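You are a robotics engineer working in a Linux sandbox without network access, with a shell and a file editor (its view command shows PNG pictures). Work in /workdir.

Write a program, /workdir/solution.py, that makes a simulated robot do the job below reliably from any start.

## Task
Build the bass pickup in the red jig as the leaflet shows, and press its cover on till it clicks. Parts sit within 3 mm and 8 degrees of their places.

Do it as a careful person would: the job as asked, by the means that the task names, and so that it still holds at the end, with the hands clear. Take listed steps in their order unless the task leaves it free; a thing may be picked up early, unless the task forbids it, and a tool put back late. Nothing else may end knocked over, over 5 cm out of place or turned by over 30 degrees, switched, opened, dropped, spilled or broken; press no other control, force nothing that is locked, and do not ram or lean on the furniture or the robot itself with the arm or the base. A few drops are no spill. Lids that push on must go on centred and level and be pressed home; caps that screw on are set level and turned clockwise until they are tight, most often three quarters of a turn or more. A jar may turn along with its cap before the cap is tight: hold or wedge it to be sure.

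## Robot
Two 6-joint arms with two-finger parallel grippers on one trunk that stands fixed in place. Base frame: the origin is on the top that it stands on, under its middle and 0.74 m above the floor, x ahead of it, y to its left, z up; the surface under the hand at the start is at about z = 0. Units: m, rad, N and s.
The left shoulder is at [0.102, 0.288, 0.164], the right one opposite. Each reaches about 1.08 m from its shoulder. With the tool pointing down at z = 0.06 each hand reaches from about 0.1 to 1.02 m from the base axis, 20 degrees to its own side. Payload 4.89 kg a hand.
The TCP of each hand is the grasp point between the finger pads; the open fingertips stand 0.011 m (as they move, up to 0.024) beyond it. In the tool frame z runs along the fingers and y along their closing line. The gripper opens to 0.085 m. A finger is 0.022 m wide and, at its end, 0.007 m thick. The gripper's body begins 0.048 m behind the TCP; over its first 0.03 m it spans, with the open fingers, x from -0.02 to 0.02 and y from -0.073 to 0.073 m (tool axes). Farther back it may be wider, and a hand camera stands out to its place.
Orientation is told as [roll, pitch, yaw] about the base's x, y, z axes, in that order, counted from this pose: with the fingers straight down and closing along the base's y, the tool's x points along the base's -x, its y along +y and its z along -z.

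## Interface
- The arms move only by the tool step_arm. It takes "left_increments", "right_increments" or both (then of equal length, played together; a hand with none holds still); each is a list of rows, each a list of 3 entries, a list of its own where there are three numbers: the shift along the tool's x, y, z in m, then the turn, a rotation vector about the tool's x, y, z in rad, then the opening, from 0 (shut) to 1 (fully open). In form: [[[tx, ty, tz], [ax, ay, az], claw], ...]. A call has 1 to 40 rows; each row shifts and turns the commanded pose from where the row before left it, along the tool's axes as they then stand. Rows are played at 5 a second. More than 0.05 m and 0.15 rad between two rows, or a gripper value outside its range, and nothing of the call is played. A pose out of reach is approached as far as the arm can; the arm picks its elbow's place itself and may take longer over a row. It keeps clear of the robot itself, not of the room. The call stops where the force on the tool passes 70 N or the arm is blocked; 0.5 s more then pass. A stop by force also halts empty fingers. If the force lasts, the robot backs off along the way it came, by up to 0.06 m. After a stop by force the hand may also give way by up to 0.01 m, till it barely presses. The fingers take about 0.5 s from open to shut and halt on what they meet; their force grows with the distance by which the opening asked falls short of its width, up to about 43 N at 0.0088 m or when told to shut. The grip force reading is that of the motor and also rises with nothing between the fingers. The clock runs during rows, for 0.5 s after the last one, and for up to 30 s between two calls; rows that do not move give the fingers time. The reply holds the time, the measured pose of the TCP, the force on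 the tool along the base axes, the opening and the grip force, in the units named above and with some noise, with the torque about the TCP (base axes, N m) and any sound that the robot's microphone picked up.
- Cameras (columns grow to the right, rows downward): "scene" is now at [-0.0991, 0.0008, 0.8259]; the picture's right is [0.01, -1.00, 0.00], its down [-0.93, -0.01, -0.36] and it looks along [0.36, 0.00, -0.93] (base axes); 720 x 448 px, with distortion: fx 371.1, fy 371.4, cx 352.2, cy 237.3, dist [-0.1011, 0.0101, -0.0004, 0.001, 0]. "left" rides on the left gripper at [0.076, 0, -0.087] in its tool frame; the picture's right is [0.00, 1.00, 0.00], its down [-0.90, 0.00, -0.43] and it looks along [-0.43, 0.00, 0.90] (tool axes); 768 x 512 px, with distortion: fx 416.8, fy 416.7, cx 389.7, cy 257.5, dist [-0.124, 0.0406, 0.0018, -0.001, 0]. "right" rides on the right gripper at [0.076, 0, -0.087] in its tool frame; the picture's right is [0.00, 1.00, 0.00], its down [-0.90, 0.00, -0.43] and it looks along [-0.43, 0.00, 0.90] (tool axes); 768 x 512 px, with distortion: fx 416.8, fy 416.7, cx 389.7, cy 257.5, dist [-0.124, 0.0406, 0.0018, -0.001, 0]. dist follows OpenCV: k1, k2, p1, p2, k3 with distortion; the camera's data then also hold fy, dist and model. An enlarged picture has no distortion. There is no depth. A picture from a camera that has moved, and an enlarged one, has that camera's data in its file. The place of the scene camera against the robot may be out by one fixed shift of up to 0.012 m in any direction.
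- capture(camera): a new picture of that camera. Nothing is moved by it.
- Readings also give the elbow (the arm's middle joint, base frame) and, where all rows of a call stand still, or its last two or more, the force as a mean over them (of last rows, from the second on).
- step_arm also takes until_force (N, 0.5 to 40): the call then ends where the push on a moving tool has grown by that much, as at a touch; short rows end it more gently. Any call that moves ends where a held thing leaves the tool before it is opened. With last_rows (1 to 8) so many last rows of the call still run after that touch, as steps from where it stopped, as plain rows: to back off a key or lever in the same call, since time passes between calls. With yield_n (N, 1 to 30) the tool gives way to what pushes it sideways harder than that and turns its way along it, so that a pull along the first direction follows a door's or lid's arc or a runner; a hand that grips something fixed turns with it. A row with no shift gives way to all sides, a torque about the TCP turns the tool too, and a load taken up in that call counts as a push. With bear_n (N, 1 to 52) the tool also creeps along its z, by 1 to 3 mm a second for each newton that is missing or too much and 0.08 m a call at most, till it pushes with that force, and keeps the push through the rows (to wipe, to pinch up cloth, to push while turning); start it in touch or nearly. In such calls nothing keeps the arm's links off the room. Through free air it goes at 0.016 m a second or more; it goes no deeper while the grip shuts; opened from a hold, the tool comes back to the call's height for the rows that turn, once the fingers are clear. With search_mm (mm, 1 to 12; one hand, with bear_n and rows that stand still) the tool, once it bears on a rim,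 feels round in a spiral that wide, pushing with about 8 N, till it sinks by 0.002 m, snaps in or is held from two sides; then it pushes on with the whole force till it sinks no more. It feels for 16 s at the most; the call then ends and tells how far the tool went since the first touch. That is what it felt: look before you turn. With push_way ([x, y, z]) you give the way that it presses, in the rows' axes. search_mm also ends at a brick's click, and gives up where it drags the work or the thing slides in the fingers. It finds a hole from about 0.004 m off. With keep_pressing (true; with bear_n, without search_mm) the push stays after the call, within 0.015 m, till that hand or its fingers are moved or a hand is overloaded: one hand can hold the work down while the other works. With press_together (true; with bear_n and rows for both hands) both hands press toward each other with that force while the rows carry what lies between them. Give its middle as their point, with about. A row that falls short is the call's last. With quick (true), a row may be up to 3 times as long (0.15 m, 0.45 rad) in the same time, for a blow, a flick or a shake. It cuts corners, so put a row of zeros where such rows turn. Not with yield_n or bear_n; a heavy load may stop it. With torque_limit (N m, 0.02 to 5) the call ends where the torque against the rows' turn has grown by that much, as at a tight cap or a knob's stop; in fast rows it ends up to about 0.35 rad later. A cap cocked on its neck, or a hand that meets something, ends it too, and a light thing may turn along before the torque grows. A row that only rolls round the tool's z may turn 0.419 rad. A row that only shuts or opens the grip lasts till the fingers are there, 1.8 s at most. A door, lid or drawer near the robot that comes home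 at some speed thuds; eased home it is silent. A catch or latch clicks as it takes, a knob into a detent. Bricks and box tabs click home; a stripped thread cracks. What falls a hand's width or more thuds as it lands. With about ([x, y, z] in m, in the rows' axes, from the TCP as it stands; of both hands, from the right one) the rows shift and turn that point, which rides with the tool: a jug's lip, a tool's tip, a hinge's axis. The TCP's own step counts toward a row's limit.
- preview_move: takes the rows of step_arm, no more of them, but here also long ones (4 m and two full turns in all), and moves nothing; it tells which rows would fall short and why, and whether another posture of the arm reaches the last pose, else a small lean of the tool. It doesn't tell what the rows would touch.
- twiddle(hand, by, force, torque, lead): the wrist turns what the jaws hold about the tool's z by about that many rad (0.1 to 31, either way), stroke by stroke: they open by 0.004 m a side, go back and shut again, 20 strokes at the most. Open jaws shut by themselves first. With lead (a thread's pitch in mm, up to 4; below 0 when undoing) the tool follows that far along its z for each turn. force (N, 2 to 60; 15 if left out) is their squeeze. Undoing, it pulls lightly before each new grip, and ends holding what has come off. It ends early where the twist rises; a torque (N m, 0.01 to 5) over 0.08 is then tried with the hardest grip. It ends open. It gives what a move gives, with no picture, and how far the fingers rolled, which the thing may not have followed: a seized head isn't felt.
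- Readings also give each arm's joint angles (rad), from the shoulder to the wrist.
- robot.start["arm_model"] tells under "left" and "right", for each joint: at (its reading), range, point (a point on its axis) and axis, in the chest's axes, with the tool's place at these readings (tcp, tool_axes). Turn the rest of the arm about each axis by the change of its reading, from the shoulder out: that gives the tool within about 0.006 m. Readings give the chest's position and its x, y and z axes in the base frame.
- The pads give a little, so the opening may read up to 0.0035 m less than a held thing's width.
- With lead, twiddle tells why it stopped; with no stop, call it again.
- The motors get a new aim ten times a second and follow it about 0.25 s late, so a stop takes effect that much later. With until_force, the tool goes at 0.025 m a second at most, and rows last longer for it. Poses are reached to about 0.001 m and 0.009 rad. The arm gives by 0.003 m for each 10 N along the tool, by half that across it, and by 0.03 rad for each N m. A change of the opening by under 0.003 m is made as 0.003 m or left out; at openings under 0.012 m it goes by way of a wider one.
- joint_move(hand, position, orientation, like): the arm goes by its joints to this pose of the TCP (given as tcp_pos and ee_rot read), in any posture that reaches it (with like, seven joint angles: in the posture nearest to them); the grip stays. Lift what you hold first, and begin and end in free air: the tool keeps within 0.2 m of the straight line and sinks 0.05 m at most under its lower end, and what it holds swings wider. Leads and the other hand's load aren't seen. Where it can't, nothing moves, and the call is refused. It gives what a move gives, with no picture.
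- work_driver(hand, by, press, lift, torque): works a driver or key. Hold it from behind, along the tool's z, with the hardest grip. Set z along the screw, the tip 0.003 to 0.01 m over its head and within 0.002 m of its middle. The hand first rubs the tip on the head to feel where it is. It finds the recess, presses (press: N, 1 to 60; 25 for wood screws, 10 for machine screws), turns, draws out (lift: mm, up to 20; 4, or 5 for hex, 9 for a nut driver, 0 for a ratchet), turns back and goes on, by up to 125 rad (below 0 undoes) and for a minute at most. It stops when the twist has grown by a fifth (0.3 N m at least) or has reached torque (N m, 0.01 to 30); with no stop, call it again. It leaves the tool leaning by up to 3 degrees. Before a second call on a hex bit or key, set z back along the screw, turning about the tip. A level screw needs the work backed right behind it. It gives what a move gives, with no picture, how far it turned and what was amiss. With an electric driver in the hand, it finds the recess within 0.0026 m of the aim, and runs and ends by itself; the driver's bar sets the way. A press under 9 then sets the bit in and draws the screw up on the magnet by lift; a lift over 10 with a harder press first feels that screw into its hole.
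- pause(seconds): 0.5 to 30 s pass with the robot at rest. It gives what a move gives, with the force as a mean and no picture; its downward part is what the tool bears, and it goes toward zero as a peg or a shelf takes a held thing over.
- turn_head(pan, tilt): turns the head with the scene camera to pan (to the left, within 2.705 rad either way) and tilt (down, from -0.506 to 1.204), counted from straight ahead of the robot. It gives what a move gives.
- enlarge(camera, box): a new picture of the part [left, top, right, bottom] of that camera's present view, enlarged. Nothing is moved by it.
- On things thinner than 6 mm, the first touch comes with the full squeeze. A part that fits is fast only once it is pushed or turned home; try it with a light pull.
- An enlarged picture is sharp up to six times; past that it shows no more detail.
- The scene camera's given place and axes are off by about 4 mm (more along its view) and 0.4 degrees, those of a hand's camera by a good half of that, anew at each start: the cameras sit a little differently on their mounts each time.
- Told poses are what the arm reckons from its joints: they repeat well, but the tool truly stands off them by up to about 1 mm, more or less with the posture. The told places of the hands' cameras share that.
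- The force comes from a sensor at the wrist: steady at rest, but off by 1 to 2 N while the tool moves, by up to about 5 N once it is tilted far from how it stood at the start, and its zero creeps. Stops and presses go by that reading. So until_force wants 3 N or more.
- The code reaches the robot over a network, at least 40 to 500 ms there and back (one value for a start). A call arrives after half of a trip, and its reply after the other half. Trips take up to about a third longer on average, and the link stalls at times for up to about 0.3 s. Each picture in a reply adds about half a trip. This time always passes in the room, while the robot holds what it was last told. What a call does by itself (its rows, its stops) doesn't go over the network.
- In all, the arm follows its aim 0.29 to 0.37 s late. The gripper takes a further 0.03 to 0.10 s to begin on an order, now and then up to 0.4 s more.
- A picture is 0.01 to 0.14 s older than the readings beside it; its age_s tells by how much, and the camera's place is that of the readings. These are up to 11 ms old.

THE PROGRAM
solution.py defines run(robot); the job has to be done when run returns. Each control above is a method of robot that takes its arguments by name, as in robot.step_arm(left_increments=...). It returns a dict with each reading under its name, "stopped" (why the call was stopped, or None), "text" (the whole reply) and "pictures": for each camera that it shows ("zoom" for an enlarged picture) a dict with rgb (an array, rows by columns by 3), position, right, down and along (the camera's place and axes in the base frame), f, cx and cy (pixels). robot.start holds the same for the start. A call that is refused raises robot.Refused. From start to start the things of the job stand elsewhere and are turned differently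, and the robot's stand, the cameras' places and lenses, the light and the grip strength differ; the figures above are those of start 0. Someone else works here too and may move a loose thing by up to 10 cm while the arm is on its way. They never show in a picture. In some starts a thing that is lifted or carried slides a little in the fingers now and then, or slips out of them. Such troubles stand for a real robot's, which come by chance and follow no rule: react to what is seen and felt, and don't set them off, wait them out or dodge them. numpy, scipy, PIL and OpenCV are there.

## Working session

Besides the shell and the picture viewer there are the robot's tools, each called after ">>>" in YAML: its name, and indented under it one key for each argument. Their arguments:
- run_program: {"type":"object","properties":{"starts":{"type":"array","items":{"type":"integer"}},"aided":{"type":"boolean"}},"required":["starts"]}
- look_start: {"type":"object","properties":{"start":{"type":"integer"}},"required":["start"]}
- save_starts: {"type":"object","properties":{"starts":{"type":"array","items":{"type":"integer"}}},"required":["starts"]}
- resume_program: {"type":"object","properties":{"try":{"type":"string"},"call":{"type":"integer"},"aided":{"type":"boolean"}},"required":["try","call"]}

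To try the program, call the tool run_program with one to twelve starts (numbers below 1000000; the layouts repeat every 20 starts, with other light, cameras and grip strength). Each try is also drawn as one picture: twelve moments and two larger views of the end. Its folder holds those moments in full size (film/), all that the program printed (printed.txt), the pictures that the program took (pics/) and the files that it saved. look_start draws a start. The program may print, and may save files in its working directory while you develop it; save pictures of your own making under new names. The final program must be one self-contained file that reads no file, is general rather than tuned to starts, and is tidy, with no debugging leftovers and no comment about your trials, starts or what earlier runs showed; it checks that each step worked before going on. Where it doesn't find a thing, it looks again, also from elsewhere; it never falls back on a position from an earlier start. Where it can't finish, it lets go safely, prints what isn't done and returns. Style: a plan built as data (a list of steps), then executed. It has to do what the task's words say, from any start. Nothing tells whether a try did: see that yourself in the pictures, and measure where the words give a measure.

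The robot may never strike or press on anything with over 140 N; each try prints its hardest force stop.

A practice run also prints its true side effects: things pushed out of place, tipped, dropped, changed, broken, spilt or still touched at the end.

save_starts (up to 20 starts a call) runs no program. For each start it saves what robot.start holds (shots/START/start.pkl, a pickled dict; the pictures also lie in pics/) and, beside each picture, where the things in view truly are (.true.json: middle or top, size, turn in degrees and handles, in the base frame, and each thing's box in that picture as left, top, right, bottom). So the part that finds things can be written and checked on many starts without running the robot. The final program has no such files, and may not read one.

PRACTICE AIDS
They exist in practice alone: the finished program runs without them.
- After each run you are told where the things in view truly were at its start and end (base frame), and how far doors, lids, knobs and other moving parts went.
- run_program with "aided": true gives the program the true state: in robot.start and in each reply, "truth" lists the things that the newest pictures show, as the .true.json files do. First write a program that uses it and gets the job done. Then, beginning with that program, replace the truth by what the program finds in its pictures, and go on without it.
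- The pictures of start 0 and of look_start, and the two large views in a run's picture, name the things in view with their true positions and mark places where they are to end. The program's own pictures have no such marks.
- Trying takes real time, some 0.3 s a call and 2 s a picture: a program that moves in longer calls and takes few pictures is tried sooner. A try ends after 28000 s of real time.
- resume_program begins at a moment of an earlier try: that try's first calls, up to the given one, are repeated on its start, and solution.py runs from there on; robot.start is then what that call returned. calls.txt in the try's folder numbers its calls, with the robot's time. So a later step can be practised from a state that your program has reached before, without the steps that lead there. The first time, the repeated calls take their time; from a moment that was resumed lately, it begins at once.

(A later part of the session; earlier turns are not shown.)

View /workdir/dev/check_036b.png

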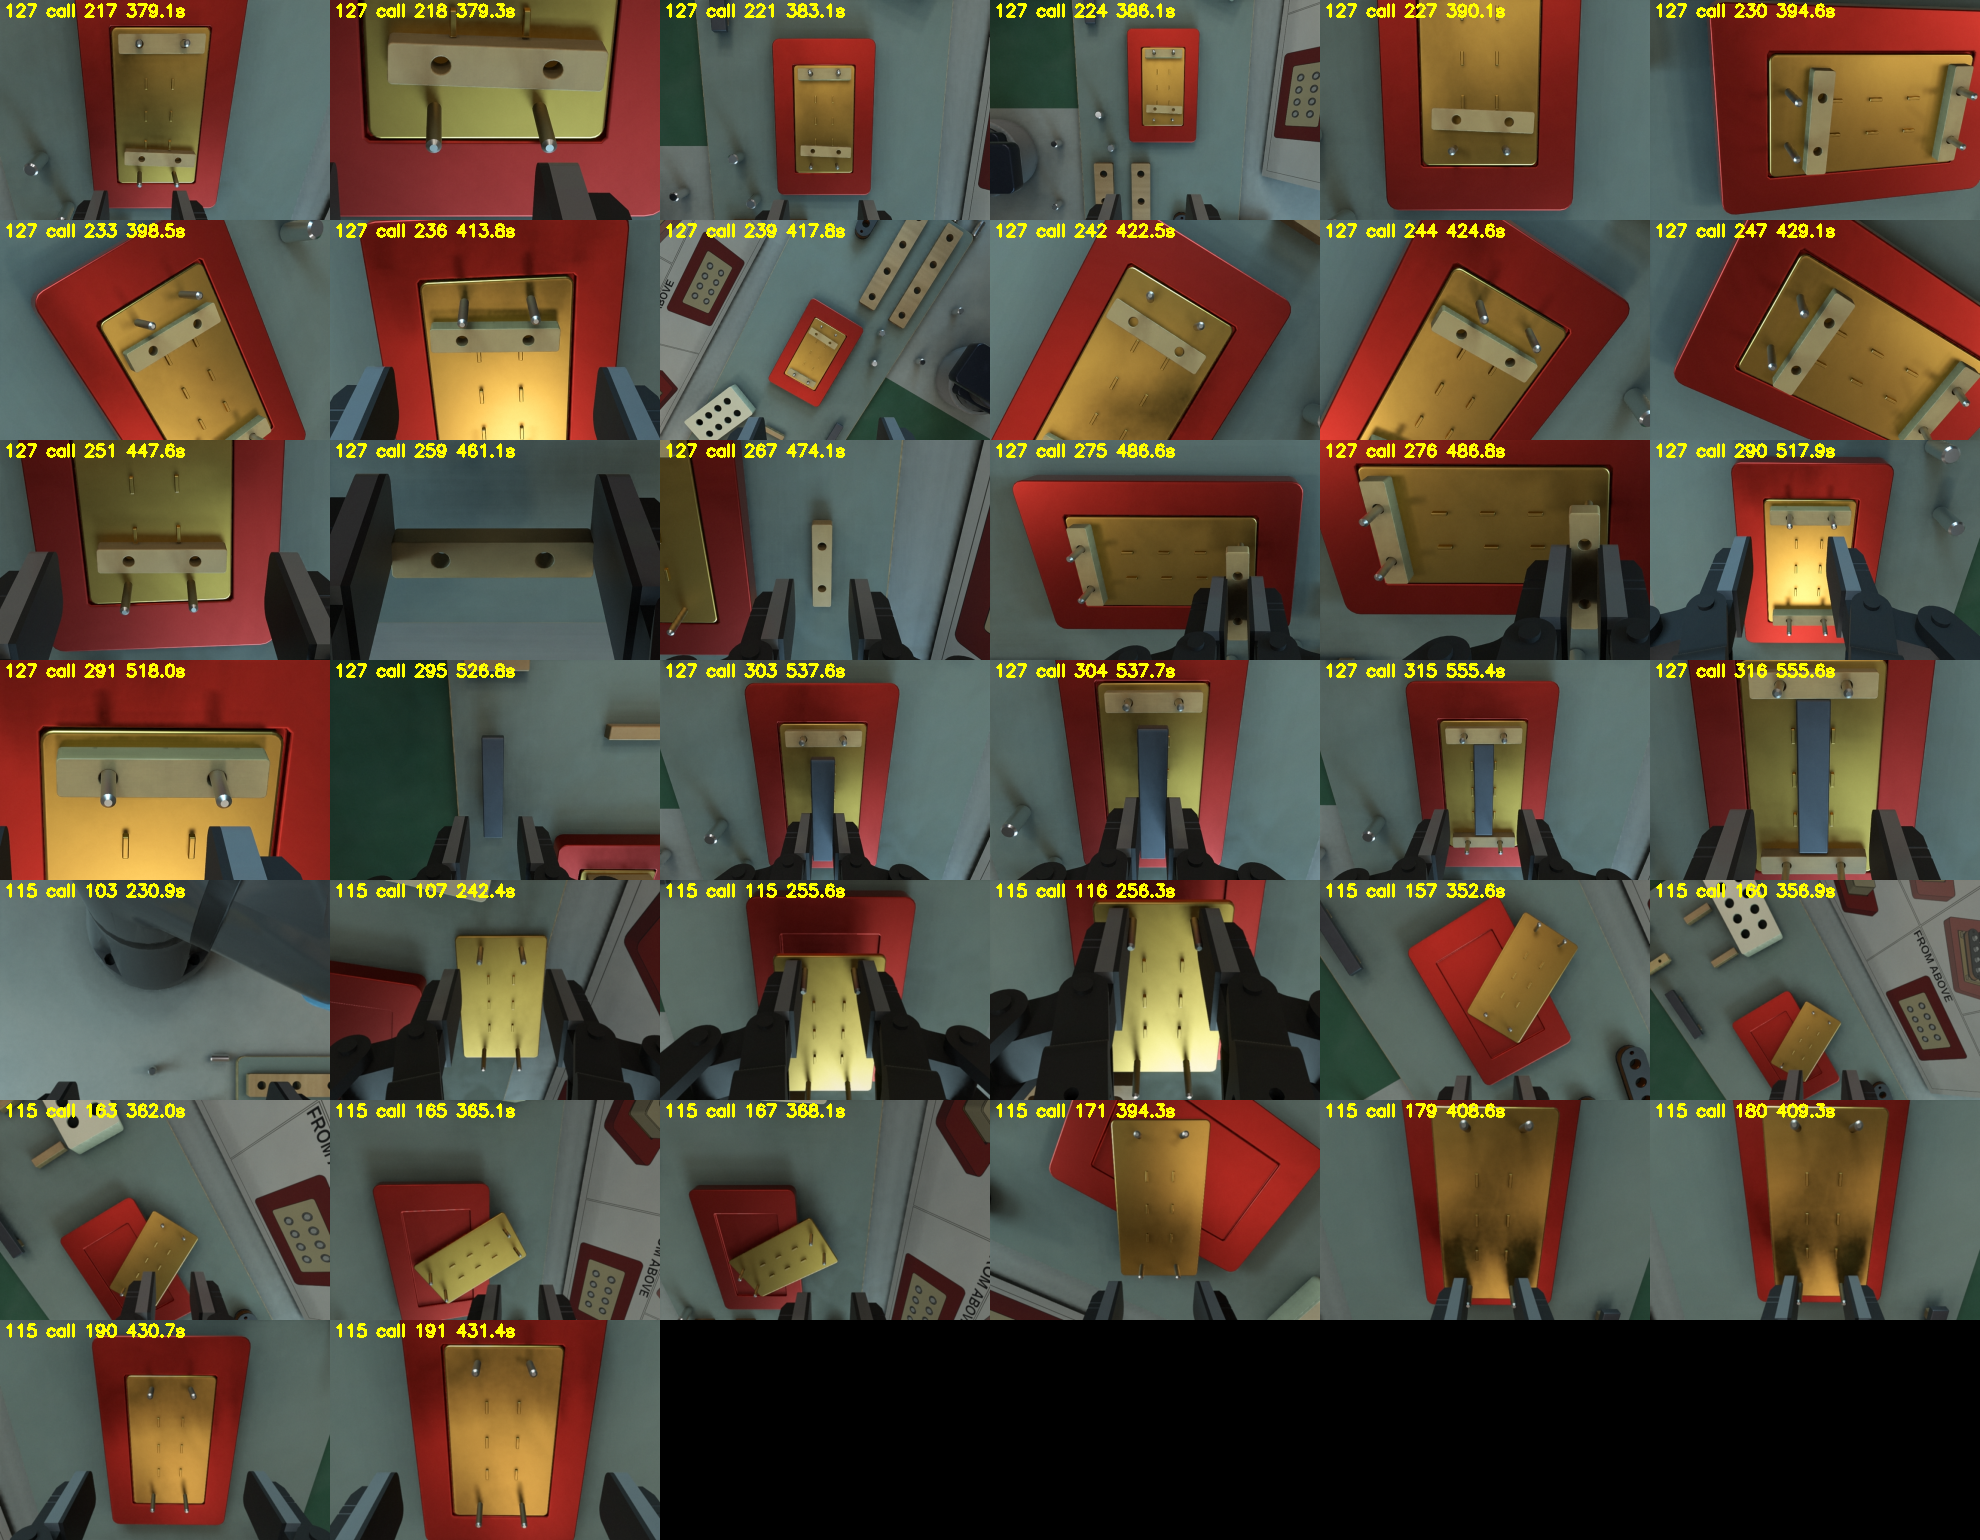

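```bash
cd /workdir && cmp solution.py runs/036_start130/solution.py && echo "same file as the last tries"; grep -n -i -E "open\(|pickle|truth|imwrite|np\.(load|save)|debug|trial|hook" solution.py; grep -c "" solution.py; grep -n "^import\|^from" solution.py; grep -h -v "is built" runs/036_*/printed.txt
```

```text
same file as the last tries
1852
7:import itertools
8:from contextlib import suppress
9:from dataclasses import dataclass, field
10:from functools import lru_cache, partial
12:import cv2
13:import numpy as np
14:from scipy import fft
15:from scipy.optimize import least_squares
16:from scipy.spatial import ConvexHull
17:from scipy.spatial.transform import Rotation
baseplate into the jig: the baseplate does not enter
baseplate into the jig: the baseplate slipped out
pole piece 2 into the front coil: the pole piece slipped out
front coil onto its pins: the fingers met something on their way to the coil
pole piece 4 into the rear coil: the pole piece slipped out
right spacer onto its pins: the spacer is not home
pole piece 4 into the front coil: the pole piece slipped out
front coil onto its pins: the fingers met something on their way to the coil
```

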